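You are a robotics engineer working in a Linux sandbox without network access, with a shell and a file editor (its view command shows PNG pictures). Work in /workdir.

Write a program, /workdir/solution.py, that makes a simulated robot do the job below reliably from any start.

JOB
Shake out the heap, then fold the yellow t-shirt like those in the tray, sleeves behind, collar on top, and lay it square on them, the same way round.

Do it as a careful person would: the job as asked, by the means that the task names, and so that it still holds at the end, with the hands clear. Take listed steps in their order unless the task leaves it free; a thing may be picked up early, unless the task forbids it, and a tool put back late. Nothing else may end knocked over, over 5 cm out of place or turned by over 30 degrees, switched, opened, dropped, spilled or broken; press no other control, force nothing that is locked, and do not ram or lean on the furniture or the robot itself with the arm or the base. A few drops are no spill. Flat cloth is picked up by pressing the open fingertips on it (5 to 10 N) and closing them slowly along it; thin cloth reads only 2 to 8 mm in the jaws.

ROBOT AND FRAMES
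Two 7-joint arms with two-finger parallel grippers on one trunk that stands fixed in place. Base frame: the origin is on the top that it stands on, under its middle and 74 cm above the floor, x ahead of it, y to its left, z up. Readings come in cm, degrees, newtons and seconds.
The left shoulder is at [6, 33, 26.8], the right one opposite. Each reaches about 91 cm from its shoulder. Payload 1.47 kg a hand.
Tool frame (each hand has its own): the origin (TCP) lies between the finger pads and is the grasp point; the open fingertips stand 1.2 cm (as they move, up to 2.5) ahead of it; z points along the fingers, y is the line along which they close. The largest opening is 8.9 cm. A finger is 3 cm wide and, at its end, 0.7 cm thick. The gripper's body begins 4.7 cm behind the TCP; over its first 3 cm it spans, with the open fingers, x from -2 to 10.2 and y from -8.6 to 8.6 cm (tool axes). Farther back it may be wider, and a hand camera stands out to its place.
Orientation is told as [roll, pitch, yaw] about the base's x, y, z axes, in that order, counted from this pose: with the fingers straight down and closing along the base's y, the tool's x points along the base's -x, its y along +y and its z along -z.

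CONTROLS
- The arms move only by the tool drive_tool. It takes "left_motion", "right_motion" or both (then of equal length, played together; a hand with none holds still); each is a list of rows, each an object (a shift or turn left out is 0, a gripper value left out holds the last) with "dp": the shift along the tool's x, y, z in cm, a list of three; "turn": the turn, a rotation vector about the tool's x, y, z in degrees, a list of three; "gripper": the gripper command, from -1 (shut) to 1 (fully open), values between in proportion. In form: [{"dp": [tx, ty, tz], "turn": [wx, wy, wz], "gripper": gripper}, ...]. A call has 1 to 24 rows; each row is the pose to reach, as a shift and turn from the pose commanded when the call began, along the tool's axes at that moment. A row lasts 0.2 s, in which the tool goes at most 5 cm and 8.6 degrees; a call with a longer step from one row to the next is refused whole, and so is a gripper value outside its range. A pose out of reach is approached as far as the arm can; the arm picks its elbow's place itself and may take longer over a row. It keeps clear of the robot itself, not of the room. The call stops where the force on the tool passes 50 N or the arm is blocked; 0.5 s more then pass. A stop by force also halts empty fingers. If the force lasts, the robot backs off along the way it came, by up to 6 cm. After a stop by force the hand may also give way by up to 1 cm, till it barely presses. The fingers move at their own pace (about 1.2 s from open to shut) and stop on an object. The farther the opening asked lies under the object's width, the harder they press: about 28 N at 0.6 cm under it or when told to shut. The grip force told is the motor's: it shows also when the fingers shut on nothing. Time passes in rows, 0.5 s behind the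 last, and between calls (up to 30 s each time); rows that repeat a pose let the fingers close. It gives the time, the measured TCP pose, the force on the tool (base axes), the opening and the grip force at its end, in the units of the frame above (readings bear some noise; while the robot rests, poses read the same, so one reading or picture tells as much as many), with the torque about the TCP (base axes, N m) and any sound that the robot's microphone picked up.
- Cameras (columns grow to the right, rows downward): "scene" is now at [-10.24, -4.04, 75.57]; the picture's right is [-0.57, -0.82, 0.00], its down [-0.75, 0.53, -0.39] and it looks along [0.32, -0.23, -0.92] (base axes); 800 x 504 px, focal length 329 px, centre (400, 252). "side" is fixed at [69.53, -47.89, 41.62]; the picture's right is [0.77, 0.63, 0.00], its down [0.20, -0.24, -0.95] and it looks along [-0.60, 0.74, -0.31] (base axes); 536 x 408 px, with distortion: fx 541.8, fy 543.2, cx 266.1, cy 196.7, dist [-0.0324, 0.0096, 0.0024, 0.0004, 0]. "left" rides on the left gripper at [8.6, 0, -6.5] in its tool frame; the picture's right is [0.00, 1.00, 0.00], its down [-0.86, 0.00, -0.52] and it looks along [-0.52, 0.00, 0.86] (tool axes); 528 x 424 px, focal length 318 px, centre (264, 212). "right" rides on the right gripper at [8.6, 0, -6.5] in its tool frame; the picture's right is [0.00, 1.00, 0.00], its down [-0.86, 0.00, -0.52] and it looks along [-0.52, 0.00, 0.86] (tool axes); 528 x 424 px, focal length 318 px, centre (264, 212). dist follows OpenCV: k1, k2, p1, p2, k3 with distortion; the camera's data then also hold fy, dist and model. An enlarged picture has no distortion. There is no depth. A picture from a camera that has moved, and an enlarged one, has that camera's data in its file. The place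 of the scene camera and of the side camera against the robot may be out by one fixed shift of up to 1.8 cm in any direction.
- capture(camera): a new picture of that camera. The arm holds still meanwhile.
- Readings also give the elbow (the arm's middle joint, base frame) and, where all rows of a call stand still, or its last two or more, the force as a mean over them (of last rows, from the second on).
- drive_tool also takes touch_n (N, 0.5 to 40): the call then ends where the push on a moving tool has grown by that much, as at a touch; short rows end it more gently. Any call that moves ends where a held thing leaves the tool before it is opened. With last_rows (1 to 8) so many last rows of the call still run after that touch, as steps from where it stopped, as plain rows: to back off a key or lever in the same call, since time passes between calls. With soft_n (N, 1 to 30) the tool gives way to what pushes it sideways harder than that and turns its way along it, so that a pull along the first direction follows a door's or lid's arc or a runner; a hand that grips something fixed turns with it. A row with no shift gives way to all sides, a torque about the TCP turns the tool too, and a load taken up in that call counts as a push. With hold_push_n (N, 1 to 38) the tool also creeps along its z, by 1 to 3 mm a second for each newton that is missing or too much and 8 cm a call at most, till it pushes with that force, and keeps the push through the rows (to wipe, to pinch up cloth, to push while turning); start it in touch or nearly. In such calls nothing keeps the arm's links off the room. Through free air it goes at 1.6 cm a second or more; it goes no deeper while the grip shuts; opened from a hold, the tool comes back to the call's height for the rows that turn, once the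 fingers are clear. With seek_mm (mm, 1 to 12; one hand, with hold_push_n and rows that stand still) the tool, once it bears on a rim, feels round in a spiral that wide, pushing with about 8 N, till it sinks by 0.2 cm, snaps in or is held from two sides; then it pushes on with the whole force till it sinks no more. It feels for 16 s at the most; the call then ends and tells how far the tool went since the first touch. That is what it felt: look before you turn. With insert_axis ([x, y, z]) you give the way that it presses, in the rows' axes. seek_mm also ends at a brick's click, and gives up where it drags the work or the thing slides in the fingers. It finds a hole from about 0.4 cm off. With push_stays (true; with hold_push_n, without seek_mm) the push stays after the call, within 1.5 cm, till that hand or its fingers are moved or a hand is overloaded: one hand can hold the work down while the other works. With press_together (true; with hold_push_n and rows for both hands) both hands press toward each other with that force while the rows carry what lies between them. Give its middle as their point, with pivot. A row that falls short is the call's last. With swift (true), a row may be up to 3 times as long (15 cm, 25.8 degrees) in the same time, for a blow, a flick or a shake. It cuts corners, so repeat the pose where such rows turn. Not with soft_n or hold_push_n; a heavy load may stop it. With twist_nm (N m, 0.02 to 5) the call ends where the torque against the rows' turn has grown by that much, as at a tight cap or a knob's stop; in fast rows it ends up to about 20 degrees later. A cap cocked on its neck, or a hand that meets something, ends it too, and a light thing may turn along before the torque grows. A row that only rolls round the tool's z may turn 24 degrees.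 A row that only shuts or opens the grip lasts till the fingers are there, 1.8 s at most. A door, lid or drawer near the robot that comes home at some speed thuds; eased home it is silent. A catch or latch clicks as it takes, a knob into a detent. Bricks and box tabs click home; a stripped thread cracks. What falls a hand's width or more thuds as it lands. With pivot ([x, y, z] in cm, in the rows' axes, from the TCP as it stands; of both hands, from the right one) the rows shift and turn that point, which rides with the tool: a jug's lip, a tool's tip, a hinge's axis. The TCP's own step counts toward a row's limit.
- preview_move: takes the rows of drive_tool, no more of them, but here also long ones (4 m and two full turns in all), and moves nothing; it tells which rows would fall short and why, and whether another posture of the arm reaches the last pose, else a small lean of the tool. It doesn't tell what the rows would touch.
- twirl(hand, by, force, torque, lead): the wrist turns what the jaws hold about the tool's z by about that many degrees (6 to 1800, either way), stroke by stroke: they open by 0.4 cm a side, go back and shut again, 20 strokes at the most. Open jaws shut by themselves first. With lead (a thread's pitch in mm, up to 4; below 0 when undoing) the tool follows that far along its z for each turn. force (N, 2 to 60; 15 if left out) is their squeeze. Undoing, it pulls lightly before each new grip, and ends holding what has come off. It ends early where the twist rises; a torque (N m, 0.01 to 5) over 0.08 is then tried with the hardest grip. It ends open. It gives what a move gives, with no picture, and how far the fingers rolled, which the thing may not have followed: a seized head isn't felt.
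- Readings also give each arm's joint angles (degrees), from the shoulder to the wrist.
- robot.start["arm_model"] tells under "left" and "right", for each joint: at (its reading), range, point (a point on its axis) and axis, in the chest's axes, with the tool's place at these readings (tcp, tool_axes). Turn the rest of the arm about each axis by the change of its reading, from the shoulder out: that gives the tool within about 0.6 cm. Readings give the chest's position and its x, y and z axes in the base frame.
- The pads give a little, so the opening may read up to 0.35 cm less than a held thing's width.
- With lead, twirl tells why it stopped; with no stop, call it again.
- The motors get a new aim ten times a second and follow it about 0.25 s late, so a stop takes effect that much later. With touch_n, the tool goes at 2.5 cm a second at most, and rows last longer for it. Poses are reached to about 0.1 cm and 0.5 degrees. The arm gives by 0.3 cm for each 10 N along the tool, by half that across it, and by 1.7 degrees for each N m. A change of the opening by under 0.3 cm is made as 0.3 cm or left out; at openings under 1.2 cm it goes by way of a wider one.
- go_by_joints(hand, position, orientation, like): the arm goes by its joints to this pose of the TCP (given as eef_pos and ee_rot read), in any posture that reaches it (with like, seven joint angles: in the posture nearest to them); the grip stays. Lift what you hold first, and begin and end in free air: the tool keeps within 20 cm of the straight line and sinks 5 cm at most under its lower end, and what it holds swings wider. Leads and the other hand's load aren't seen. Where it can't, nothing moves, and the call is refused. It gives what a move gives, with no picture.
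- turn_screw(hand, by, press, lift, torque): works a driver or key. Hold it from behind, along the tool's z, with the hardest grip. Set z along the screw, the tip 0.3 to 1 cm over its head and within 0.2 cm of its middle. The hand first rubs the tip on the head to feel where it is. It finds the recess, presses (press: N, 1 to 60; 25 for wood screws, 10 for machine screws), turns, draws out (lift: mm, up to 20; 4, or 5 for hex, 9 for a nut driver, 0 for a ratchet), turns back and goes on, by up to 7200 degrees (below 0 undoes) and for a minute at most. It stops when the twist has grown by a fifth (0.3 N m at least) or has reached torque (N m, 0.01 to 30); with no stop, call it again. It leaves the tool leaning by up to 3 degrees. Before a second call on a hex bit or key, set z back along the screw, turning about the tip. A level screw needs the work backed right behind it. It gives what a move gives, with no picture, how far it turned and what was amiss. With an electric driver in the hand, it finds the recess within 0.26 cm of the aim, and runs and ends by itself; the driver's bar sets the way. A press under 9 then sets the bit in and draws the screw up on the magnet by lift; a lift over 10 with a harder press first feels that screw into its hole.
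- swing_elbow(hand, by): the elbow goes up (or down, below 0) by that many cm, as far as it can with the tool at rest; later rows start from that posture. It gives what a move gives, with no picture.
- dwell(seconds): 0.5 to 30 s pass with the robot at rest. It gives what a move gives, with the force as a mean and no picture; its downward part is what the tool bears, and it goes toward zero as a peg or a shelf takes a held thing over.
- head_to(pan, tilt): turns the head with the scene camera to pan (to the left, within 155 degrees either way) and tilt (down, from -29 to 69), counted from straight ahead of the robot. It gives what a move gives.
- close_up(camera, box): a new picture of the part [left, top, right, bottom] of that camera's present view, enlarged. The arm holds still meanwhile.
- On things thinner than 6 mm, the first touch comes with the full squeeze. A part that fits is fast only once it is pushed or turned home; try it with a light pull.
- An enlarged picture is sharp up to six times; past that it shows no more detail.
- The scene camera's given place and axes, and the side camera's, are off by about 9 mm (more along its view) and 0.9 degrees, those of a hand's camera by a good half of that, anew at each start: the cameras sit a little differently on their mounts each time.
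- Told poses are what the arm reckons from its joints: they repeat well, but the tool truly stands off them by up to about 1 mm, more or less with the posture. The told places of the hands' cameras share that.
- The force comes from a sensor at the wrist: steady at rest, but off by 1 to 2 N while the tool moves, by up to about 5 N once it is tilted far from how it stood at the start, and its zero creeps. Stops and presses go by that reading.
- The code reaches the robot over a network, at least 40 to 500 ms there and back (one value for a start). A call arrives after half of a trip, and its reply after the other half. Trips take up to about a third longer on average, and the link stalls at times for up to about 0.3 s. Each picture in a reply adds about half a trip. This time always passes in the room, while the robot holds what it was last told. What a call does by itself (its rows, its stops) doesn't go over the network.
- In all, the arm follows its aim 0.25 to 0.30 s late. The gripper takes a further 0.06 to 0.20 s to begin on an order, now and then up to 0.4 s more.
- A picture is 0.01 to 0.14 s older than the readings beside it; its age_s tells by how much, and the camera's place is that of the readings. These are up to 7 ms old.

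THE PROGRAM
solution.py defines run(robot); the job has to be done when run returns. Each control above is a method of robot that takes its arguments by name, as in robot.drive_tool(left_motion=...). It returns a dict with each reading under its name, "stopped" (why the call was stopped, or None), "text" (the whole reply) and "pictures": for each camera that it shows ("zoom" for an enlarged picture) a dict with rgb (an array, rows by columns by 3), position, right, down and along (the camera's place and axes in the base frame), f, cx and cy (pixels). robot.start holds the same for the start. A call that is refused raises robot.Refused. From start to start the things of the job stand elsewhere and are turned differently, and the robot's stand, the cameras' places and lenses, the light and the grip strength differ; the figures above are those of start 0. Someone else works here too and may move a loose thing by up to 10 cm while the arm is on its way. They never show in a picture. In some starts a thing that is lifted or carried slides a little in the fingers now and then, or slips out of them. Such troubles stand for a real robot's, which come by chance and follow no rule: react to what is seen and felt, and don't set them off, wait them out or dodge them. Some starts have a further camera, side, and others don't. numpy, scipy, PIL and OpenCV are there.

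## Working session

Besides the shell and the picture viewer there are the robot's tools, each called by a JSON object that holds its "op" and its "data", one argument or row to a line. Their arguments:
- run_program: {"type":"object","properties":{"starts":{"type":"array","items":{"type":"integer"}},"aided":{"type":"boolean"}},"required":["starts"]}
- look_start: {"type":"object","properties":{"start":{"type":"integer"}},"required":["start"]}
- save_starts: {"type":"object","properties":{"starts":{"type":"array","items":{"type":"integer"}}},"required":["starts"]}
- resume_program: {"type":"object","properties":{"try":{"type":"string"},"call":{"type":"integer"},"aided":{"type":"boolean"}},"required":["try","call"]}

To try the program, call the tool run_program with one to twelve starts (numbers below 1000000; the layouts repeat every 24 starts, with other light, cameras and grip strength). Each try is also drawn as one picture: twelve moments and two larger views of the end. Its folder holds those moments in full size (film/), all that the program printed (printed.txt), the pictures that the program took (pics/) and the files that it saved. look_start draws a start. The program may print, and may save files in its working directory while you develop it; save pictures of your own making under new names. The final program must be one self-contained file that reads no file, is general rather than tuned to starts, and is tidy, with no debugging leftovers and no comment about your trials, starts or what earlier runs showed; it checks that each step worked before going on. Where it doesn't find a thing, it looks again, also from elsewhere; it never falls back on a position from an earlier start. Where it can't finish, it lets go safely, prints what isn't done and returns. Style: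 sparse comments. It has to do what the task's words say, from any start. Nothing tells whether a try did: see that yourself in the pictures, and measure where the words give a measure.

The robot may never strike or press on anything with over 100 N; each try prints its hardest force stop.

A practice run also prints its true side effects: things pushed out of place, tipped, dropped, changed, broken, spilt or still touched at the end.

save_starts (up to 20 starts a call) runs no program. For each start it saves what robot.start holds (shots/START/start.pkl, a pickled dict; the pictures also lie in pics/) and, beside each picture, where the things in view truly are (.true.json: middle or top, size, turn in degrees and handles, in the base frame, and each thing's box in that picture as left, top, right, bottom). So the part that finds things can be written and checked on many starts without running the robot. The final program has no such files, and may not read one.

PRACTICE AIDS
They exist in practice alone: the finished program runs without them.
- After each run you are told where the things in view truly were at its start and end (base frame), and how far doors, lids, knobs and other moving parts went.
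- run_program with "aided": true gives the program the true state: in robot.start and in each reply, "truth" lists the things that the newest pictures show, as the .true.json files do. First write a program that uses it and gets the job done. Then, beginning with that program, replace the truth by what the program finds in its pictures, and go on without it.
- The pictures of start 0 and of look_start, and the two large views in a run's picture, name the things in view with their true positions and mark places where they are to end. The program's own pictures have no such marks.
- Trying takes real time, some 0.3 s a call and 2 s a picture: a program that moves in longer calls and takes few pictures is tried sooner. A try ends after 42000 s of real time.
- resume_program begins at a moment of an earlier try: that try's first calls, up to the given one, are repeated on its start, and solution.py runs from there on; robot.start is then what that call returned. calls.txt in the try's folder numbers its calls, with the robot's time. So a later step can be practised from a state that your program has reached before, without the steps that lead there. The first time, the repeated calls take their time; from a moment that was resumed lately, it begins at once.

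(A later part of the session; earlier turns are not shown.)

View /workdir/view/a.jpg

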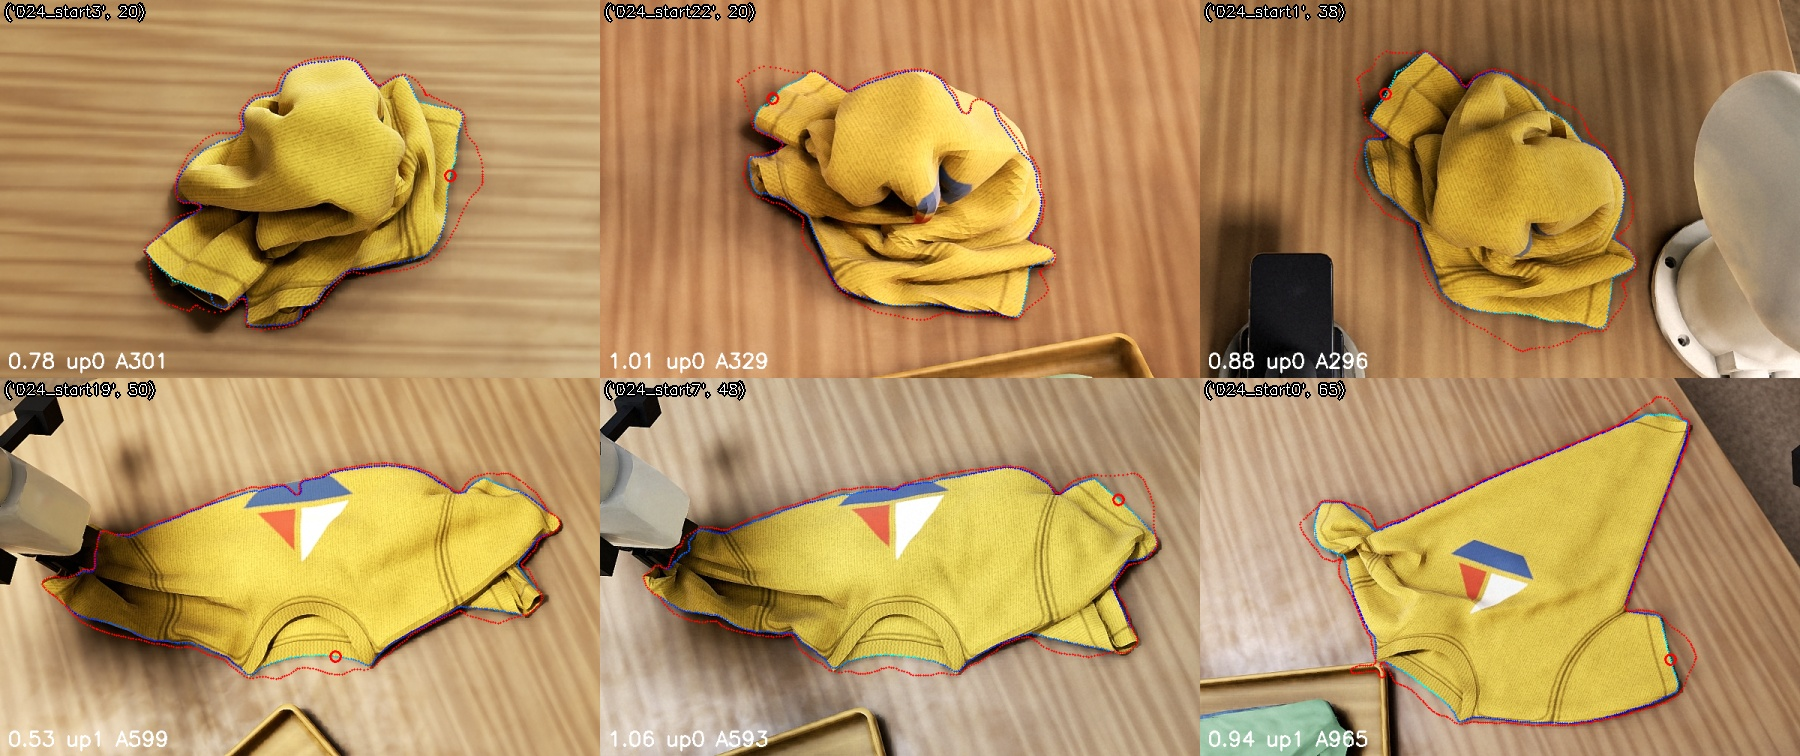

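```bash
cd /workdir && wc -l src/*.py && cat src/a_motion.py
```

```text
  334 src/a_motion.py
  369 src/b_vision.py
  197 src/c_moves.py
  171 src/d_job.py
 1071 total
"""Shake out a heaped t-shirt, fold it and stack it on the pile in the tray.

Units are cm, degrees and newtons, in the robot's base frame.
"""
import itertools

import cv2
import numpy as np
from scipy import ndimage
from scipy.optimize import least_squares, minimize
from scipy.spatial import cKDTree
from scipy.spatial.transform import Rotation

HANDS = ("left", "right")
OTHER = {"left": "right", "right": "left"}
SIDE = {"left": 1, "right": -1}
SHOULDER = {hand: np.array([6.0, 33.0 * SIDE[hand], 26.8]) for hand in HANDS}
UPPER_ARM, FOREARM, WRIST_OFFSET, HAND_LENGTH = 29.8, 35.1, 7.6, 24.7
FULL_OPENING = 8.9
TOOL_DOWN = np.diag([-1.0, 1.0, -1.0])

# A pose is [x, y, z, heading of the tool's x, lean of the wrist to x and to y, opening].
XY, Z, HEADING, LEAN, OPENING = slice(0, 2), 2, 3, slice(4, 6), 6


class Setback(Exception):
    """A step did not work; the job can go on from a fresh look."""


class GiveUp(Exception):
    """The job cannot be finished."""


def unit(vector):
    vector = np.asarray(vector, float)
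    return vector / np.maximum(np.linalg.norm(vector, axis=-1, keepdims=True), 1e-9)


def length(vector):
    return np.linalg.norm(vector, axis=-1)


def direction(angle):
    return np.stack([np.cos(np.radians(angle)), np.sin(np.radians(angle))], -1)


def bearing(vector):
    vector = np.asarray(vector, float)
    return np.degrees(np.arctan2(vector[..., 1], vector[..., 0]))


def wrap(angle):
    return (angle + 180) % 360 - 180


def pose(xy, z, heading, lean=(0, 0), opening=0.0):
    return np.array([xy[0], xy[1], z, heading, lean[0], lean[1], opening], float)


def altered(base, xy=None, z=None, heading=None, lean=None, opening=None):
    result = base.copy()
    for index, value in ((XY, xy), (Z, z), (HEADING, heading), (LEAN, lean), (OPENING, opening)):
        if value is not None:
            result[index] = value
    return result


def tool_axes(poses):
    zero = np.zeros_like(poses[..., 0])
    tilt = Rotation.from_rotvec(np.stack([-poses[..., 5], poses[..., 4], zero], -1), degrees=True)
    spin = Rotation.from_rotvec(np.stack([zero, zero, poses[..., HEADING] + 180], -1), degrees=True)
    return (tilt * spin).as_matrix() @ TOOL_DOWN


def tip_reach(opening):
    """How far the fingertips stand ahead of the TCP."""
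    return 5.5 * np.sqrt(1 - (opening / 11 - 0.164) ** 2) - 3.0


def at_tips(poses, sign=1):
    """Poses of the TCP as poses of the point between the fingertips, or back with sign -1."""
    result = np.array(poses, float)
    result[..., :3] += sign * tip_reach(result[..., OPENING:]) * tool_axes(result)[..., 2]
    return result


def azimuth(hand, xy):
    """Bearing from the shoulder, continuous on the way through the robot's middle."""
    inward = -70 * SIDE[hand]
    return wrap(bearing(np.asarray(xy)[..., :2] - SHOULDER[hand][:2]) - inward) + inward


def rest_pose(hand, behind=False):
    x, y, z = (-20, 27, 34) if behind else (30, 50, 24)
    return pose((x, y * SIDE[hand]), z, azimuth(hand, (x, y * SIDE[hand])), opening=3.0)


def swing(hand, start, goal, count=6):
    """Way points from start to goal round the arm's own column, tucked in where they pass the mast."""
    def polar(at):
        return np.r_[azimuth(hand, at), length(at[XY] - SHOULDER[hand][:2]), at[2:]]

    knots, marks = [polar(start), polar(goal)], [0, 1]
    behind = [abs(knot[0]) > 105 for knot in knots]
    if behind[0] != behind[1]:
        turns = [knot[HEADING] - knot[0] for knot in knots]
        for share, angle in zip((1 / 3, 2 / 3), (135, 75) if behind[0] else (75, 135)):
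            angle *= -SIDE[hand]
            knots.insert(-1, pose((angle, 19.5), max(start[Z], goal[Z]), angle + np.interp(share, (0, 1), turns),
                                  opening=goal[OPENING]))
        marks = np.linspace(0, 1, 4)
    way = np.stack([np.interp(np.linspace(0, 1, count + 1)[1:], marks, column) for column in np.transpose(knots)], -1)
    way[:, XY] = SHOULDER[hand][:2] + way[:, 1:2] * direction(way[:, 0])
    return list(way)


def subdivide(ways, step, turn):
    """Cuts the hands' ways (start included) into common rows."""
    ways = {hand: np.array(way) for hand, way in ways.items()}
    need = 1e-3
    for way in ways.values():
        change = np.diff(way, axis=0)
        spin, tilt = np.abs(change[:, HEADING]), length(change[:, LEAN])
        angle = np.hypot(spin + 0.4 * np.minimum(spin, tilt), tilt)
        need = np.maximum(need, np.maximum(length(change[:, :3]) / step, angle / turn))
    marks = np.concatenate([i + np.arange(1, n + 1) / n for i, n in enumerate(np.ceil(need))])
    return {hand: np.stack([np.interp(marks, np.arange(len(way)), column) for column in way.T], -1)
            for hand, way in ways.items()}


def arm_spheres(hand, poses):
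    """A rough sphere model of the arm with its elbow up, and its margin to the joint limits."""
    axes = tool_axes(poses)
    tool_x, tool_y, tool_z = axes[..., 0], axes[..., 1], axes[..., 2]
    tcp, shoulder = poses[:, :3], SHOULDER[hand]
    top = tcp - HAND_LENGTH * tool_z
    outward = unit((top - shoulder) * (1, 1, 0))
    across = np.cross((0, 0, 1), outward)
    offset = unit(np.cross(across, tool_z))
    for _ in range(2):
        wrist = top + WRIST_OFFSET * offset
        span = length(wrist - shoulder)[:, None]
        line = unit(wrist - shoulder)
        foot = np.clip((span ** 2 + UPPER_ARM ** 2 - FOREARM ** 2) / (2 * span), -29, 29)
        up = unit(np.cross(line, across))
        elbow = shoulder + foot * line + np.sqrt(UPPER_ARM ** 2 - foot ** 2) * up
        forearm = unit(elbow - wrist)
        forearm = unit(forearm + 0.23 * np.cross(across, forearm))
        offset = unit(forearm - tool_z * np.sum(forearm * tool_z, -1, keepdims=True) + 0.1 * offset)
    roll = np.degrees(np.arccos(np.clip(-np.sum(offset * tool_x, -1), -1, 1)))
    roll = np.maximum(roll, np.abs(poses[:, HEADING] - azimuth(hand, top)) - 30)
    bend = np.degrees(np.arccos(np.clip(-np.sum(forearm * tool_z, -1), -1, 1)))
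    downward = np.degrees(np.arcsin(np.clip(np.sum(np.cross(forearm, across) * tool_z, -1), -1, 1)))
    limits = np.min([span[:, 0] - 12.5, 64.5 - span[:, 0], (172 - roll) / 6, (bend - 10) / 3,
                     downward / 3 + 1, (200 - np.abs(azimuth(hand, top))) / 3], axis=0)
    body = tcp - 8 * tool_z
    spheres = [(tcp, 2.5), (body + 4 * tool_y, 3.5), (body - 4 * tool_y, 3.5),
               (body + 8.5 * tool_x, 2.5), (tcp - 16 * tool_z, 4.5), (top, 5), (wrist, 5.5)]
    spheres += [(wrist + share * (elbow - wrist), 5.5) for share in (0.25, 0.5, 0.75, 1)]
    spheres += [((elbow + shoulder) / 2, 7)]
    return np.stack([np.c_[centre, np.full(len(poses), radius)] for centre, radius in spheres], 1), limits


MAST = np.array([(0, 0, 2, 4.8), (3, 0, 8, 3), (-7, 0, 6, 4), (-13, 0, 76, 8)]
                + [(-0.18 * z + 1.5, 0, z, 2) for z in range(12, 70, 5)])
COLUMNS = {hand: np.array([(*SHOULDER[hand][:2], z, r) for z, r in ((2, 6.5), (10, 6), (18, 6), (27, 9))])
           for hand in HANDS}
LEANS = np.vstack([(0, 0)] + [size * direction(np.arange(count) * 360 / count)
                              for size, count in ((9, 8), (18, 12), (28, 12), (42, 12), (60, 12))])


def gap(spheres, others):
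    spheres, others = spheres[..., :, None, :].astype(np.float32), others[..., None, :, :].astype(np.float32)
    apart = np.sqrt(sum((spheres[..., axis] - others[..., axis]) ** 2 for axis in range(3)))
    return (apart - spheres[..., 3] - others[..., 3]).min(axis=(-1, -2))


def arm_room(hand, poses):
    """The arm's spheres, and its least room in cm to the trunk, the table and the joint limits."""
    spheres, limits = arm_spheres(hand, poses.reshape(-1, 7))
    height = (spheres[:, 1:, 2] - spheres[:, 1:, 3]).min(1)
    room = np.min([limits, 2 * height - 3, gap(spheres, np.vstack([MAST, COLUMNS[OTHER[hand]]])),
                   gap(spheres[:, :6], COLUMNS[hand])], axis=0)
    return spheres.reshape(poses.shape[:-1] + (-1, 4)), room.reshape(poses.shape[:-1])


def cheapest_chain(costs, changes):
    total, trail = costs[0], []
    for cost in costs[1:]:
        trail.append((total + changes).argmin(1))
        total = (total + changes).min(1) + cost
    chain = [total.argmin()]
    for before in trail[::-1]:
        chain.append(before[chain[-1]])
    return chain[::-1]


class Posture:
    """The leans open to one hand along a way of its fingertips; the first pose is kept as it is."""

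    def __init__(self, hand, tips):
        options = np.repeat(np.array(tips)[:, None], len(LEANS), 1)
        pinching = (options[..., Z] < 4) & (options[..., OPENING] > 3.5)
        closing = direction(options[..., HEADING] + 90)
        rocking = np.sum(closing * LEANS, -1)
        options[..., LEAN] += LEANS - (pinching * np.clip(rocking, -7, 7))[..., None] * closing
        self.options = at_tips(options.reshape(-1, 7), -1).reshape(options.shape)
        self.spheres, self.room = arm_room(hand, self.options)
        self.effort = length(LEANS) / 60 + pinching * ((rocking / 13) ** 4 + (length(LEANS) / 30) ** 4)
        self.effort[0, 1:] = 1e6

    def choose(self, other=None):
        room = self.room if other is None else np.minimum(self.room, gap(self.spheres, other[:, None]))
        costs = self.effort + np.maximum(4 - room, 0) ** 2 / 3
        chain = np.arange(len(costs)), cheapest_chain(costs, (length(LEANS - LEANS[:, None]) / 25) ** 2)
        self.way, self.margin, self.cost = self.options[chain], room[chain][1:].min(), costs[chain][1:].sum()
        return self.spheres[chain]


class Route:
    """Ways for the hands' postures, cut into stages, with the tools leant so that the arms keep clear."""

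    def __init__(self, starts, postures, counts):
        spheres = {hand: postures[hand].choose() if hand in postures else arm_room(hand, starts[hand][None])[0]
                   for hand in HANDS}
        for hand in [*postures, *postures][:2 * len(postures) - 1]:
            spheres[hand] = postures[hand].choose(spheres[OTHER[hand]])
        cuts = np.cumsum([1, *counts])
        self.stages = [{hand: list(posture.way[start:end]) for hand, posture in postures.items()}
                       for start, end in zip(cuts, cuts[1:])]
        self.margin = min(posture.margin for posture in postures.values())
        self.cost = sum(posture.cost for posture in postures.values())


class Arms:
    """Moves the hands along ways, which are lists of poses, one list a hand."""

    def __init__(self, robot):
        self.robot = robot
        self.state = robot.start
        self.opening = {hand: self.width(hand) for hand in HANDS}

    def call(self, name, **arguments):
        reply = getattr(self.robot, name)(**arguments)
        if "left_eef_pos" in reply:
            self.state = reply
        return reply

    def width(self, hand):
        return self.state[hand + "_width"]

    def force(self, hand):
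        return np.array(self.state[hand + "_ft_force"], float)

    def at(self, hand):
        """The commanded pose: the measured one less what the arm gives under its load."""
        turn = Rotation.from_euler("xyz", self.state[hand + "_ee_rot"], degrees=True)
        axes = turn.as_matrix() @ TOOL_DOWN
        position = np.array(self.state[hand + "_eef_pos"]) - 0.025 * self.force(hand)
        lean = unit(-axes[:2, 2]) * np.degrees(np.arccos(np.clip(-axes[2, 2], -1, 1)))
        heading = bearing(Rotation.from_rotvec([lean[1], -lean[0], 0], degrees=True).apply(axes[:, 0]))
        near = azimuth(hand, position) + SIDE[hand] * self.state[hand + "_joint angles"][6]
        return pose(position, position[2], near + wrap(heading - near), lean, self.opening[hand])

    def motions(self, rows):
        result = {}
        for hand, poses in rows.items():
            start = self.at(hand)
            frame = tool_axes(start)
            shifts = (poses[:, :3] - start[:3]) @ frame
            turns = Rotation.from_matrix(frame.T @ tool_axes(poses)).as_rotvec(degrees=True)
            grips = np.clip(2 * poses[:, OPENING] / FULL_OPENING - 1, -1, 1)
            result[hand + "_motion"] = [{"dp": dp.tolist(), "turn": turn.tolist(), "gripper": float(grip)}
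                                        for dp, turn, grip in zip(shifts, turns, grips)]
        return result

    def rows(self, ways, step, turn):
        return subdivide({hand: [self.at(hand), *way] for hand, way in ways.items()}, step, turn)

    def follow(self, ways, step=4.0, **options):
        """Step is the travel a row; longer ones are run swiftly."""
        if step > 4.2:
            options["swift"] = True
        rows = self.rows(ways, step, min(2.2 * step, 22) if step > 4.2 else 7.0)
        count = len(next(iter(rows.values())))
        for part in np.array_split(np.arange(count), -(-count // 24)):
            chunk = {hand: poses[part] for hand, poses in rows.items()}
            try:
                reply = self.call("drive_tool", **self.motions(chunk), **options)
            except self.robot.Refused as refusal:
                raise Setback(f"a move was refused: {refusal}")
            for hand, poses in chunk.items():
                self.opening[hand] = poses[-1, OPENING]
            if reply["stopped"]:
                if "touch_n" in options:
                    return reply
                raise Setback(reply["stopped"])
        return reply

    def poses(self):
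        return {hand: self.at(hand) for hand in HANDS}

    def tip(self, hand):
        return at_tips(self.at(hand))

    def route(self, tips):
        postures = {hand: Posture(hand, [self.tip(hand), *way]) for hand, way in tips.items()}
        return Route(self.poses(), postures, [len(next(iter(tips.values())))])

    def park(self, behind, hands=HANDS):
        """Takes the hands out of the camera's way, elbows up and wrists unwound."""
        goals = {hand: rest_pose(hand, behind) for hand in hands}
        far = [hand for hand in hands if length(self.at(hand)[:4] - goals[hand][:4]) > 3]
        while far:
            ways = {hand: swing(hand, self.tip(hand), at_tips(goals[hand])) for hand in far}
            route = self.route(ways)
            if route.margin < 2:
                route = max([route] + [self.route({hand: ways[hand]}) for hand in far], key=lambda r: r.margin)
            try:
                self.follow(route.stages[0], 9.0)
            except Setback:
                pass
            far = [hand for hand in far if hand not in route.stages[0]]
        for hand, goal in goals.items():
            angles = self.state[hand + "_joint angles"]
            if max(abs(angles[2]), abs(angles[4])) > 25 or length(self.at(hand)[:4] - goal[:4]) > 10:
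                like = [-SIDE[hand] * float(goal[HEADING]), -35.0, 0.0, 140.0, 0.0, 75.0, 0.0]
                try:
                    self.call("go_by_joints", hand=hand, position=goal[:3].tolist(),
                              orientation=[0.0, 0.0, float(wrap(goal[HEADING] + 180))], like=like)
                except self.robot.Refused:
                    pass
```

```bash
cd /workdir && cat src/b_vision.py
```

```text
def disc(radius):
    return cv2.getStructuringElement(cv2.MORPH_ELLIPSE, (2 * max(int(radius), 1) + 1,) * 2)


def grid(x_range, y_range, step):
    return np.stack(np.meshgrid(np.arange(*x_range, step), np.arange(*y_range, step), indexing="ij"), -1)


def lifted(xy, z):
    xy = np.asarray(xy, float)
    return np.concatenate([xy, np.full(xy.shape[:-1] + (1,), float(z))], -1)


class Frame:
    """A frame on the table: v runs along the given bearing, u to the right of it."""

    def __init__(self, origin, angle):
        self.origin, self.angle = np.array(origin, float), float(angle)
        self.u, self.v = direction(angle - 90), direction(angle)

    def place(self, uv):
        return self.origin + np.asarray(uv, float) @ np.array([self.u, self.v])

    def local(self, xy):
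        return (np.asarray(xy) - self.origin) @ np.array([self.u, self.v]).T

    def moved(self, along, across=0.0):
        return Frame(self.place((across, along)), self.angle)

    def toward(self, other, share):
        return Frame(self.origin + share * (other.origin - self.origin), self.angle + share * (other.angle - self.angle))


def between(left, right):
    """The frame midway between two points, with u toward the right one."""
    return Frame((left + right) / 2, wrap(bearing(right - left) + 90))


class View:
    """A head camera picture; the correction is a turn and shift on the mount and a fixed shift."""

    def __init__(self, picture, correction, gains=1.0):
        self.picture, self.gains = picture, gains
        axes = np.array([picture[key] for key in ("right", "down", "along")]).T
        self.axes = axes @ Rotation.from_rotvec(correction[:3], degrees=True).as_matrix()
        self.position = picture["position"] + axes @ correction[3:6] + correction[6:]
        self.focal, self.centre = picture["f"], np.array([picture["cx"], picture["cy"]])

    @property
    def rgb(self):
        return (self.picture["rgb"] * self.gains / 255).astype(np.float32)

    def project(self, points):
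        local = (np.asarray(points, float) - self.position) @ self.axes
        return self.centre + self.focal * local[..., :2] / np.maximum(local[..., 2:], 1.0)

    def unproject(self, pixels, z):
        rays = lifted((np.asarray(pixels) - self.centre) / self.focal, 1) @ self.axes.T
        return (self.position + rays * (z - self.position[2]) / np.minimum(rays[..., 2:], -0.01))[..., :2]

    def scale(self, point):
        return self.focal / ((np.asarray(point) - self.position) @ self.axes[:, 2])

    def sample(self, image, points, outside=0.0):
        pixels = self.project(points)
        return ndimage.map_coordinates(image.astype(np.float32), [pixels[..., 1], pixels[..., 0]],
                                       order=1, cval=outside)

    def colours(self):
        hue, saturation, value = cv2.split(cv2.cvtColor(cv2.GaussianBlur(self.rgb, (0, 0), 1), cv2.COLOR_RGB2HSV))
        lit = value > 0.12
        return {"yellow": lit & (hue > 37) & (hue < 68) & (saturation > 0.35) & (hue + 30 * saturation > 60),
                "shaded": lit & (hue > 31) & (hue < 68) & (hue + 30 * saturation > 56) & (saturation > 0.35),
                "green": lit & (hue > 85) & (hue < 175) & (saturation > 0.12),
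                "blue": lit & (hue > 190) & (hue < 250) & (saturation > 0.25),
                "red": lit & ((hue < 14) | (hue > 345)) & (saturation > 0.65)}

    def blobs(self, mask, z):
        """The outlines on the plane z of the mask's patches."""
        contours, _ = cv2.findContours(mask.astype(np.uint8), cv2.RETR_EXTERNAL, cv2.CHAIN_APPROX_NONE)
        shapes = [self.unproject(contour[:, 0], z) for contour in contours if len(contour) > 40]
        return [Outline(shape) for shape in shapes if length(shape).max() < 130]


class Outline:
    """A closed anticlockwise curve on the table, evenly sampled."""
    STEP = 0.25

    def __init__(self, points, smooth=1.0):
        points = np.asarray(points, float)
        area = cv2.contourArea(points.astype(np.float32), oriented=True)
        closed = np.vstack([points, points[:1]])[::1 if area > 0 else -1]
        run = np.r_[0, np.cumsum(length(np.diff(closed, axis=0)))]
        marks = np.linspace(0, run[-1], max(int(run[-1] / self.STEP), 8), endpoint=False)
        even = np.stack([np.interp(marks, run, column) for column in closed.T], -1)
        self.points = ndimage.gaussian_filter1d(even, smooth, axis=0, mode="wrap")
        self.area = abs(area)
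        moments = cv2.moments(self.points.astype(np.float32))
        self.centre = np.array([moments["m10"], moments["m01"]]) / max(moments["m00"], 1e-6)
        self.normals = self.outward(0.75)
        self.tree = cKDTree(self.points)

    def ahead(self, distance):
        return np.roll(self.points, -int(round(distance / self.STEP)), axis=0)

    def outward(self, span):
        return unit(self.ahead(span) - self.ahead(-span))[:, ::-1] * (1, -1)

    def bends(self, span):
        """The turn at each point, positive at outer corners."""
        return wrap(bearing(self.ahead(span) - self.points) - bearing(self.points - self.ahead(-span)))

    def outside(self, points):
        """Signed distance, positive outside."""
        distance, index = self.tree.query(points)
        return distance * np.sign(np.sum((points - self.points[index]) * self.normals[index], -1) + 1e-9)


class Head:
    def __init__(self, arms):
        self.arms = arms
        self.correction, self.gains = np.zeros(9), np.ones(3)
        self.sightings = []
        self.aim = self.wide = None

    def view(self, picture):
        return View(picture, self.correction, self.gains)

    def look(self, pan=0.0, tilt=62.0):
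        if self.aim != (pan, tilt):
            self.arms.call("head_to", pan=float(pan), tilt=float(tilt))
            self.aim = (pan, tilt)
        self.wide = self.arms.call("capture", camera="scene")["pictures"]["scene"]
        return self.view(self.wide)

    def shows(self, xy):
        pixels = self.view(self.wide).project(lifted(xy, 0.6))
        return np.all((pixels > 3) & (pixels < np.array(self.wide["rgb"].shape[1::-1]) - 4))

    def zoom(self, points, border):
        """An enlarged view of the points with a border in cm."""
        view, points = self.view(self.wide), np.atleast_2d(points)
        size = np.array(self.wide["rgb"].shape[1::-1])
        pixels = view.project(points)
        extent = np.ptp(pixels, axis=0) + 2 * border * view.scale(points.mean(0))
        half = size * np.clip((extent / size).max(), 1 / 5.5, 0.98) / 2
        middle = np.clip((pixels.min(0) + pixels.max(0)) / 2, half, size - half)
        box = [int(edge) for edge in (*(middle - half), *(middle + half))]
        return self.view(self.arms.call("close_up", camera="scene", box=box)["pictures"]["zoom"])

    def balance_white(self):
        """Takes the white of the robot's own shoulders as neutral."""
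        view = View(self.wide, self.correction)
        spots = np.vstack([lifted(grid((-2, 2), (-2, 2), 0.25).reshape(-1, 2) + SHOULDER[hand][:2], 30)
                           for hand in HANDS])
        white = np.array([np.median(view.sample(channel, spots)) for channel in cv2.split(view.rgb)])
        self.gains = np.clip(white.mean() / np.maximum(white, 0.01), 0.8, 1.25)

    def sight_fingertips(self, hand):
        """Finds the shut black fingertips and refits the camera's correction to all sightings."""
        at = self.arms.at(hand)
        view = self.zoom(at_tips(at)[:3], 7)
        pixel = find_fingertips(view, at)
        if pixel is not None:
            self.sightings.append((view.picture, at_tips(at)[:3], pixel))
            self.correction = least_squares(lambda guess: np.r_[self.misses(guess).ravel() / 0.1, guess / 1.5],
                                            self.correction, loss="soft_l1").x

    def misses(self, correction):
        views = [(View(picture, correction), tip, pixel) for picture, tip, pixel in self.sightings]
        return np.array([(view.project(tip) - pixel) / view.scale(tip) for view, tip, pixel in views])


def find_fingertips(view, at):
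    tip = at_tips(at)[:3]
    scale, expected = view.scale(tip), view.project(tip)
    reach = int(4 * scale)

    def silhouette(back):
        corners = [(x * wide, y * thick, z) for x in (-1, 1) for y in (-1, 1)
                   for wide, thick, z in ((1.3, 0.6, 0), (1.55, 0.7, -0.3), (1.55, 0.7, -back))]
        pixels = view.project(tip + np.array(corners) @ tool_axes(at).T) - expected + reach
        hull = cv2.convexHull(np.round(16 * pixels).astype(np.int32))
        return cv2.fillConvexPoly(np.zeros((2 * reach + 1,) * 2, np.uint8), hull, 1, shift=4)

    inner = silhouette(1.5)
    rim = cv2.dilate(inner, disc(0.5 * scale)) & ~silhouette(5.0)
    brightness = np.log(np.maximum(view.rgb.max(-1), 0.12))
    contrast = cv2.filter2D(np.minimum(brightness, np.log(0.3)), -1, rim / rim.sum() - inner / inner.sum())
    rows, columns = np.indices(contrast.shape)
    contrast[np.hypot(columns - expected[0], rows - expected[1]) > 4.5 * scale] = 0
    _, best, _, pixel = cv2.minMaxLoc(contrast)
    return np.array(pixel, float) if best > 0.4 else None


class Table:
    """The top's front and side edges, and the tray as an obstacle."""

    def __init__(self, view):
        rgb = cv2.GaussianBlur(view.rgb, (0, 0), 1)
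        warmth = np.log(np.maximum(rgb[..., 0] - rgb[..., 2], 0.04))

        def edge(angle, span):
            distances = np.arange(25, 110, 0.5)
            lines = Frame((0, 0), angle).place(grid(span, (25, 110), 0.5))
            values = view.sample(warmth, lifted(lines, 0), np.nan)
            drops = ndimage.correlate1d(values, np.array([1, 2, 3, 4, 0, -4, -3, -2, -1]) / 10, axis=1)
            drop = np.percentile(np.nan_to_num(drops), 35, axis=0)
            found = np.flatnonzero((drop > 0.17) & (drop == ndimage.maximum_filter1d(drop, 21)))
            return (distances[found[0]], drop[found[0]]) if len(found) else (110.0, 0.0)

        angle = max(np.arange(-30, 31, 1.0), key=lambda a: edge(a, (-28, 28))[1] - edge(a, (-28, 28))[0] / 50)
        self.frame = Frame((0, 0), angle)
        self.front = edge(angle, (-28, 28))[0]
        self.left = edge(angle + 90, (24, self.front - 1))[0]
        self.right = edge(angle - 90, (1 - self.front, -24))[0]
        self.pile = None

    def inside(self, xy):
        u, v = np.moveaxis(self.frame.local(xy), -1, 0)
        return np.min([self.front - v, self.right - u, self.left + u], axis=0)

    def clear(self, xy):
        """Distance from the tray, the arms' feet and the mast's foot."""
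        xy = np.asarray(xy, float)
        beyond = np.abs(self.pile.frame.local(xy)) - self.pile.size / 2 - 3.8
        tray = length(np.maximum(beyond, 0)) + np.minimum(beyond.max(-1), 0)
        return np.min([tray, length(xy) - 5] + [length(xy - SHOULDER[hand][:2]) - 6.5 for hand in HANDS], axis=0)


class Packet:
    """The rectangle round a folded shirt; v points to the end nearest the given bearing."""

    def __init__(self, outline, near):
        def bulk(angle):
            sides = np.abs(outline.normals @ direction(angle)) < 0.3
            base = outline.normals @ direction(angle) < -0.95
            return wrap(4 * (bearing(outline.outward(2.5)[sides | base]) - angle)) / 4

        angle = cv2.minAreaRect(outline.points.astype(np.float32))[2]
        angle += 90 * round(wrap(near - angle) / 90)
        for _ in range(2):
            off = np.sort(bulk(angle))
            angle += off[len(off) // 5:len(off) - len(off) // 5].mean() if len(off) else 0
        local = Frame((0, 0), angle).local(outline.points)
        self.frame = Frame(Frame((0, 0), angle).place((local.min(0) + local.max(0)) / 2), angle)
        self.size = np.ptp(local, axis=0)
        self.outline = outline
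        self.fill = outline.area / self.size.prod()


def find_pile(view, z):
    """The top shirt of the pile, with v toward its collar: the end with the neck's hollow."""
    mask = cv2.morphologyEx(view.colours()["green"].astype(np.uint8), cv2.MORPH_OPEN, disc(1))
    for outline in view.blobs(cv2.morphologyEx(mask, cv2.MORPH_CLOSE, disc(2)), z):
        _, size, angle = cv2.minAreaRect(outline.points.astype(np.float32))
        if min(size) > 14 and max(size) < 32 and outline.area > 0.75 * np.prod(size) and length(outline.centre) < 80:
            def hollow(packet):
                end = np.stack([np.linspace(-0.45, 0.45, 19), np.full(19, 0.5)], -1) * packet.size
                return outline.outside(packet.frame.place(end)).mean()
            lengthwise = angle + (90 if size[1] > size[0] else 0)
            return max((Packet(outline, lengthwise + turn) for turn in (0, 180)), key=hollow)
    return None


def find_shirt(view, table, z=0.6):
    colours = view.colours()
    scale = view.scale((30, 0, 0))
    sure = cv2.morphologyEx(colours["yellow"].astype(np.uint8), cv2.MORPH_OPEN, disc(0.4 * scale))
    near = cv2.distanceTransform(1 - sure, cv2.DIST_L2, 3) < 2.5 * scale
    yellow = near & (colours["shaded"] | colours["blue"] | colours["red"])
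    yellow = cv2.morphologyEx(yellow.astype(np.uint8), cv2.MORPH_CLOSE, disc(0.25 * scale))
    yellow = cv2.morphologyEx(yellow, cv2.MORPH_OPEN, disc(0.25 * scale))
    found = [outline for outline in view.blobs(yellow, z) if outline.area > 80 and table.inside(outline.centre) > -8]

    def solid(outline):
        inner = outline.centre + np.multiply.outer((0.2, 0.4, 0.6), outline.points - outline.centre)
        return view.sample(sure, lifted(inner, z)).mean()

    return max((outline for outline in found if solid(outline) > 0.4), key=lambda o: o.area, default=None)


def hemmed(view, outline, z=0.6):
    """For each outline point, how clearly a stitch line runs along the edge a hem's width inside."""
    depths = np.arange(0.3, 2.8, 0.05)
    points = outline.points[:, None] - outline.outward(1.0)[:, None] * depths[:, None]
    profile = view.sample(np.log(view.rgb[..., :2].mean(-1) + 0.02), lifted(points, z))
    profile = ndimage.gaussian_filter(profile, (1.2, 1.0), mode=("wrap", "nearest"))
    groove = np.minimum(profile[:, :-12], profile[:, 12:]) - profile[:, 6:-6]
    depth = groove[:, 6:32].max(1)
    stitched = (depth > 0.07) & (depth < 0.45) & (np.abs(outline.bends(1.0)) < 35)
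    return ndimage.uniform_filter1d(stitched.astype(float), 21, mode="wrap")


HALF_SHIRT = np.array([(0, 0), (15.9, 0), (15.9, 27.5), (18.9, 26), (24.5, 35.2), (13.4, 40.6),
                       (6.2, 43), (4.8, 44), (0, 42)])
SHIRT = Outline(np.vstack([HALF_SHIRT, HALF_SHIRT[-2:0:-1] * (-1, 1)])).points[::4]
BODY = SHIRT[(np.abs(SHIRT[:, 0]) < 12.5) | (SHIRT[:, 1] < 24)]
PILE_TOP = 4.4


class Sight:
    """The yellow shirt as one enlarged picture shows it."""

    def __init__(self, view, outline, rough):
        self.view, self.outline, self.rough = view, outline, rough
        self.hemmed = hemmed(view, outline)

    def has_moved(self, view, table):
        """Whether a later view, in which the arms may hide some of the shirt, shows it elsewhere."""
        now = find_shirt(view, table)
        return now is not None and np.sum(self.outline.outside(now.points) > 1.8) * now.STEP > 8

    def face_up(self):
        """Whether the print on the chest shows."""
        points = grid((-30, 30), (-30, 30), 0.5).reshape(-1, 2) + self.outline.centre
        points = points[self.outline.outside(points) < -1]
        return self.view.sample(self.view.colours()["blue"], lifted(points, 0.6)).sum() / 4 > 6

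    def cuffs(self):
        """For each outline point, how much it looks like the middle of a cuff that lies free."""
        outline = self.outline
        normals = outline.outward(1.5)
        tangents = normals[:, ::-1] * (-1, 1)
        free = [np.clip(outline.outside(outline.points - 2.5 * normals + side * 7.5 * tangents) + 1, 0, 2) / 2
                for side in (-1, 1)]
        full = np.prod([outline.outside(outline.points - 2.5 * normals + side * 2 * tangents) < 0 for side in (-1, 1)], 0)
        straight = 1 / (1 + (outline.bends(2.0) / 30) ** 2)
        return ndimage.uniform_filter1d((self.hemmed + 0.15) * (1 + sum(free)) / 3 * straight * full, 9, mode="wrap")

    def edge(self, index):
        return self.outline.points[index], self.outline.outward(1.5)[index]

    def edge_near(self, xy):
        return self.edge(self.outline.tree.query(xy)[1])

    def fit(self, frame, model):
        """Slides the model onto the outline; gives its frame and each model point's distance."""
        outline = self.outline
        for limit in np.geomspace(6, 0.7, 24):
            points = frame.place(model)
            distance, index = outline.tree.query(points)
            weight = 1 / (1 + (distance / limit) ** 2)
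            normals, arms = outline.normals[index], points - frame.origin
            slopes = np.c_[normals, np.radians(arms[:, 0] * normals[:, 1] - arms[:, 1] * normals[:, 0])]
            gaps = np.sum((outline.points[index] - points) * normals, -1)
            step = np.linalg.lstsq(slopes * weight[:, None], gaps * weight, rcond=1e-3)[0]
            frame = Frame(frame.origin + step[:2], frame.angle + step[2])
        return frame, np.abs(outline.outside(frame.place(model)))

    def hem(self):
        """The shirt's frame and the two ends of its hem, if most of the hem lies straight."""
        outline = self.outline
        level = self.hemmed * (np.abs(outline.bends(3.0)) < 35)
        run = ndimage.uniform_filter1d(level, int(24 / outline.STEP), mode="wrap") * (np.abs(outline.bends(11)) < 30)
        middle = run.argmax()
        if run[middle] < 0.55:
            return None
        frame = Frame(outline.points[middle], bearing(-outline.outward(10)[middle]))
        near = frame.local(np.roll(outline.points, 90 - middle, axis=0)[:180])
        ends = [frame.place(near[np.argmax(near @ (side, -1))]) for side in (-1, 1)]
        return (between(*ends), ends) if 21 < length(ends[1] - ends[0]) < 35 else None

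    def extent(self, frame, side, low, high):
        """How far the cloth reaches to one side between two heights above the hem."""
        u, v = frame.local(self.outline.points).T
        return np.max(side * u[(v > low) & (v < high)], initial=0)
```

```bash
cd /workdir && cat src/c_moves.py
```

```text
class Grip:
    """A pinch at the cloth's edge: one finger stays on the cloth, the other sweeps the edge in."""

    def __init__(self, edge, normal, depth=2.1, lean=4.0, z=0.7):
        self.normal, self.lean, self.z = unit(normal), lean, z
        self.point = np.asarray(edge) - depth * self.normal
        self.opening = depth + 2.2

    def headings(self, hand):
        middle = azimuth(hand, self.point)
        turns = wrap(bearing(self.normal) + np.array([90, -90]) - middle)
        return middle + turns[np.abs(turns) < 160]

    def descent(self, heading):
        xy = self.point + self.normal * self.opening / 2
        return [pose(xy, self.z + height, heading, self.lean * self.normal, self.opening) for height in (11, 2, 0.7, 0)]


class Move:
    """Grips, and stages of fingertip poses to follow from them, whose headings count from the grips'."""

    def __init__(self, grips, *stages):
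        self.grips, self.stages = grips, stages

    def route(self, starts):
        def posture(hand, heading):
            start, descent = at_tips(starts[hand]), self.grips[hand].descent(heading)
            onward = [altered(tip, heading=tip[HEADING] + heading) for stage in self.stages for tip in stage[hand]]
            return Posture(hand, [start] + swing(hand, start, descent[0]) + descent[1:] + onward)

        counts = [6, 3] + [len(next(iter(stage.values()))) for stage in self.stages]
        choices = [[posture(hand, heading) for heading in grip.headings(hand)] for hand, grip in self.grips.items()]
        return min((Route(starts, dict(zip(self.grips, postures)), counts) for postures in itertools.product(*choices)),
                   key=lambda route: route.cost)


def fold_arc(start, end, height):
    """The way of an edge that is folded over from start to end."""
    shares = np.linspace(0, 1, 9)[1:]
    rise = 0.37 * length(end - start) * np.abs(np.sin(np.pi * shares)) ** 0.9 * (1 - 0.3 * shares)
    return [pose(start + share * (end - start), 0.7 + share * (height - 0.7) + z, 0) for share, z in zip(shares, rise)]


# Distance from the end and height, as shares of the hanging length, that lay cloth down without a ruck.
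LAYING = np.array([(1, 1.02), (0.78, 0.82), (0.52, 0.55), (0.28, 0.28), (0.1, 0.09), (0, 0)])
SHAKING = np.array([(8, -3), (8, -3), (-4, 1), (-4, 1)] * 2 + [(0, 0)] * 2)
DIAGONAL = 48


def dragging(hand, grip, line):
    """One hand lifts the shirt clear and lays it out along the line's v, turned over."""
    top = line.place((0, DIAGONAL))
    swung = azimuth(hand, top) - azimuth(hand, grip.point)
    turn = swung + wrap(line.angle - bearing(grip.normal) - swung)
    rise = [pose(grip.point - back * grip.normal, z, 0) for back, z in ((1, 12), (3, 35), (3, DIAGONAL + 11))]
    return Move({hand: grip}, {hand: rise + swing(hand, rise[-1], pose(top, DIAGONAL + 8, turn))},
                {hand: [pose(line.place((0, along)), 1.5 + up, turn) for along, up in LAYING * DIAGONAL]})


class Hanger:
    """Two hands, the first on the side of -u, that hold cloth which hangs down from them by drop."""

    def __init__(self, points, width, drop, goal):
        self.sides = dict(zip(points, (-1, 1)))
        self.width, self.drop, self.goal, self.height = width, drop, goal, drop + 8
        self.spread = length(np.subtract(*points.values()))
        frame = between(*points.values())
        self.frame = Frame(frame.origin, goal.angle + wrap(frame.angle - goal.angle))

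    def ways(self, stations):
        """Each station is a frame, a height and the hands' distance."""
        return {hand: [pose(frame.place((side * width / 2, 0)), z, frame.angle - self.frame.angle)
                       for frame, z, width in stations] for hand, side in self.sides.items()}

    def lift(self, along):
        return self.ways([(self.frame.toward(self.goal.moved(along), far), high * self.height,
                           self.spread + far * (self.width - self.spread))
                          for far, high in ((0.08, 0.2), (0.25, 0.5), (0.5, 0.8), (0.75, 0.95), (1, 1))])

    def peel(self, along):
        """Up and over the cloth, then round to the goal."""
        up = [(self.frame.moved(far * self.drop), high * self.height, self.width)
              for far, high in ((0.05, 0.14), (0.28, 0.38), (0.6, 0.68), (0.7, 1))]
        return self.ways(up + [(up[-1][0].toward(self.goal.moved(along), share), self.height + 1, self.width)
                               for share in (0.25, 0.5, 0.75, 1)])

    def shake(self, along):
        return self.ways([(self.goal.moved(along + far), self.height + up, self.width) for far, up in SHAKING])

    def lay(self, trail, z=1.0):
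        """Down to the goal, so that the cloth trails along its v or against it."""
        return self.ways([(self.goal.moved(trail * far), z + up, self.width) for far, up in LAYING * self.drop])


class Ground:
    """Finds where on the table the shirt has room and the hands can work upright."""

    def __init__(self, table, behind):
        self.table = table
        self.angle = table.frame.angle + (180 if behind else 0)
        self.sides = dict(zip(HANDS[::-1] if behind else HANDS, (-1, 1)))
        self.frame = Frame((0, 0), self.angle)
        points = self.frame.place(grid((-48, 49), (0, 91), 3.0))
        self.leans = {}
        for hand in HANDS:
            tips = np.zeros(points.shape[:2] + (len(LEANS), 7))
            tips[..., XY], tips[..., HEADING], tips[..., LEAN] = points[:, :, None], azimuth(hand, points)[..., None], LEANS
            room = arm_room(hand, at_tips(tips.reshape(-1, 7), -1))[1].reshape(tips.shape[:-1])
            self.leans[hand] = np.min(length(LEANS) + 6 * np.maximum(3 - room, 0), -1)

    def effort(self, hand, xy):
        cells = (self.frame.local(np.atleast_2d(xy)) + (48, 0)).T / 3
        return (ndimage.map_coordinates(self.leans[hand], cells, order=1, cval=200) / 15) ** 2

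    def crowding(self, xy):
        return np.sum(np.maximum([1 - self.table.inside(xy).min(), 1.5 - self.table.clear(xy).min()], 0) ** 2)

    def folding_place(self):
        """The frame of the flat shirt, with its hem toward the robot."""
        footprint = np.vstack([SHIRT[::2], (25, 27), (-25, 27)])
        work = np.array([(13.5, 0), (8, -3), (7, 37), (20, 30), (0, 30)])

        def cost(frame):
            return (self.crowding(frame.place(footprint)) + ((frame.angle - self.angle) / 30) ** 2
                    + (self.frame.local(frame.origin)[0] / 30) ** 2
                    + sum(self.effort(hand, frame.place(work * (side, 1))).sum() for hand, side in self.sides.items()))

        origins = self.frame.place(grid((-24, 25), (12, 34), 1.5)).reshape(-1, 2)
        return min((Frame(origin, self.angle + turn) for origin in origins for turn in range(-24, 25, 6)), key=cost)

    def dragging_line(self, hand):
        """The frame where this hand ends with the shirt trailing along v, toward the other hand."""
        footprint = np.vstack([grid((-10, 11), (14, 54), 5.0).reshape(-1, 2), (-4, -2), (4, -2)])

        def cost(line):
            return (self.crowding(line.place(footprint)) + self.effort(hand, line.place([(0, 0), (0, DIAGONAL)])).sum() / 2
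                    + self.effort(OTHER[hand], line.place([(-7, 45), (7, 45)])).sum()
                    + (length(self.frame.local(line.place((0, 24))) - (0, 40)) / 20) ** 2)

        middles = self.frame.place(grid((-18, 19), (30, 60), 3.0)).reshape(-1, 2)
        return min((Frame(middle, self.angle + self.sides[hand] * turn).moved(-24)
                    for middle in middles for turn in (60, 75, 90, 105, 120, 135)), key=cost)


class Handler:
    """Takes hold of cloth, moves it and lets it go."""

    def __init__(self, arms):
        self.arms = arms

    def holds(self, hand):
        return self.arms.opening[hand] < 1 and self.arms.width(hand) > 0.08

    def check(self, hands):
        if not all(self.holds(hand) for hand in hands):
            raise Setback("the cloth is not in the fingers")

    def take(self, move, confirm):
        """Pinches the cloth, if confirm finds it still in place, and gives the ways of the move's stages."""
        route = move.route(self.arms.poses())
        print("take margin", route.margin, [w[-1] for w in route.stages[1].values()])  # DEV
        if route.margin < -1:
            raise Setback("the cloth is out of reach")
        for ways in route.stages[:2]:
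            self.arms.follow(ways, 8.0)
            confirm()
        closing = {}
        for hand, grip in move.grips.items():
            at = self.arms.at(hand)
            shut = at_tips(altered(at_tips(at), xy=grip.point, opening=0), -1)
            closing[hand] = [at + share * (altered(shut, z=at[Z]) - at) for share in np.r_[0, np.linspace(0, 1, 7)]]
        self.carry(closing, hold_push_n=6)
        return route.stages[2:]

    def carry(self, ways, step=4.0, **options):
        self.arms.follow(ways, step, **options)
        self.check(ways)

    def ways(self, *stages):
        """The ways for stages of fingertip poses whose headings count from the present ones."""
        postures = {hand: Posture(hand, [self.arms.tip(hand)] + [
            altered(tip, heading=tip[HEADING] + self.arms.at(hand)[HEADING]) for stage in stages for tip in stage[hand]])
            for hand in stages[0]}
        route = Route(self.arms.poses(), postures, [len(next(iter(stage.values()))) for stage in stages])
        print("route margin", route.margin)  # DEV
        return route.stages

    def release(self, wipes):
        """Opens the fingers and strokes the pinched edge out along the given shifts."""
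        tips = {}
        for hand, wipe in wipes.items():
            tip, opening = self.arms.tip(hand), self.arms.width(hand) + 1.9
            tips[hand] = [pose(tip[XY] + far * np.asarray(wipe), tip[Z] + up, 0, opening=opening)
                          for far, up in ((0, 0.3), (0, 0.6), (0.6, 1), (1, 3.3), (1, 11))]
        self.arms.follow(*self.ways(tips))
```

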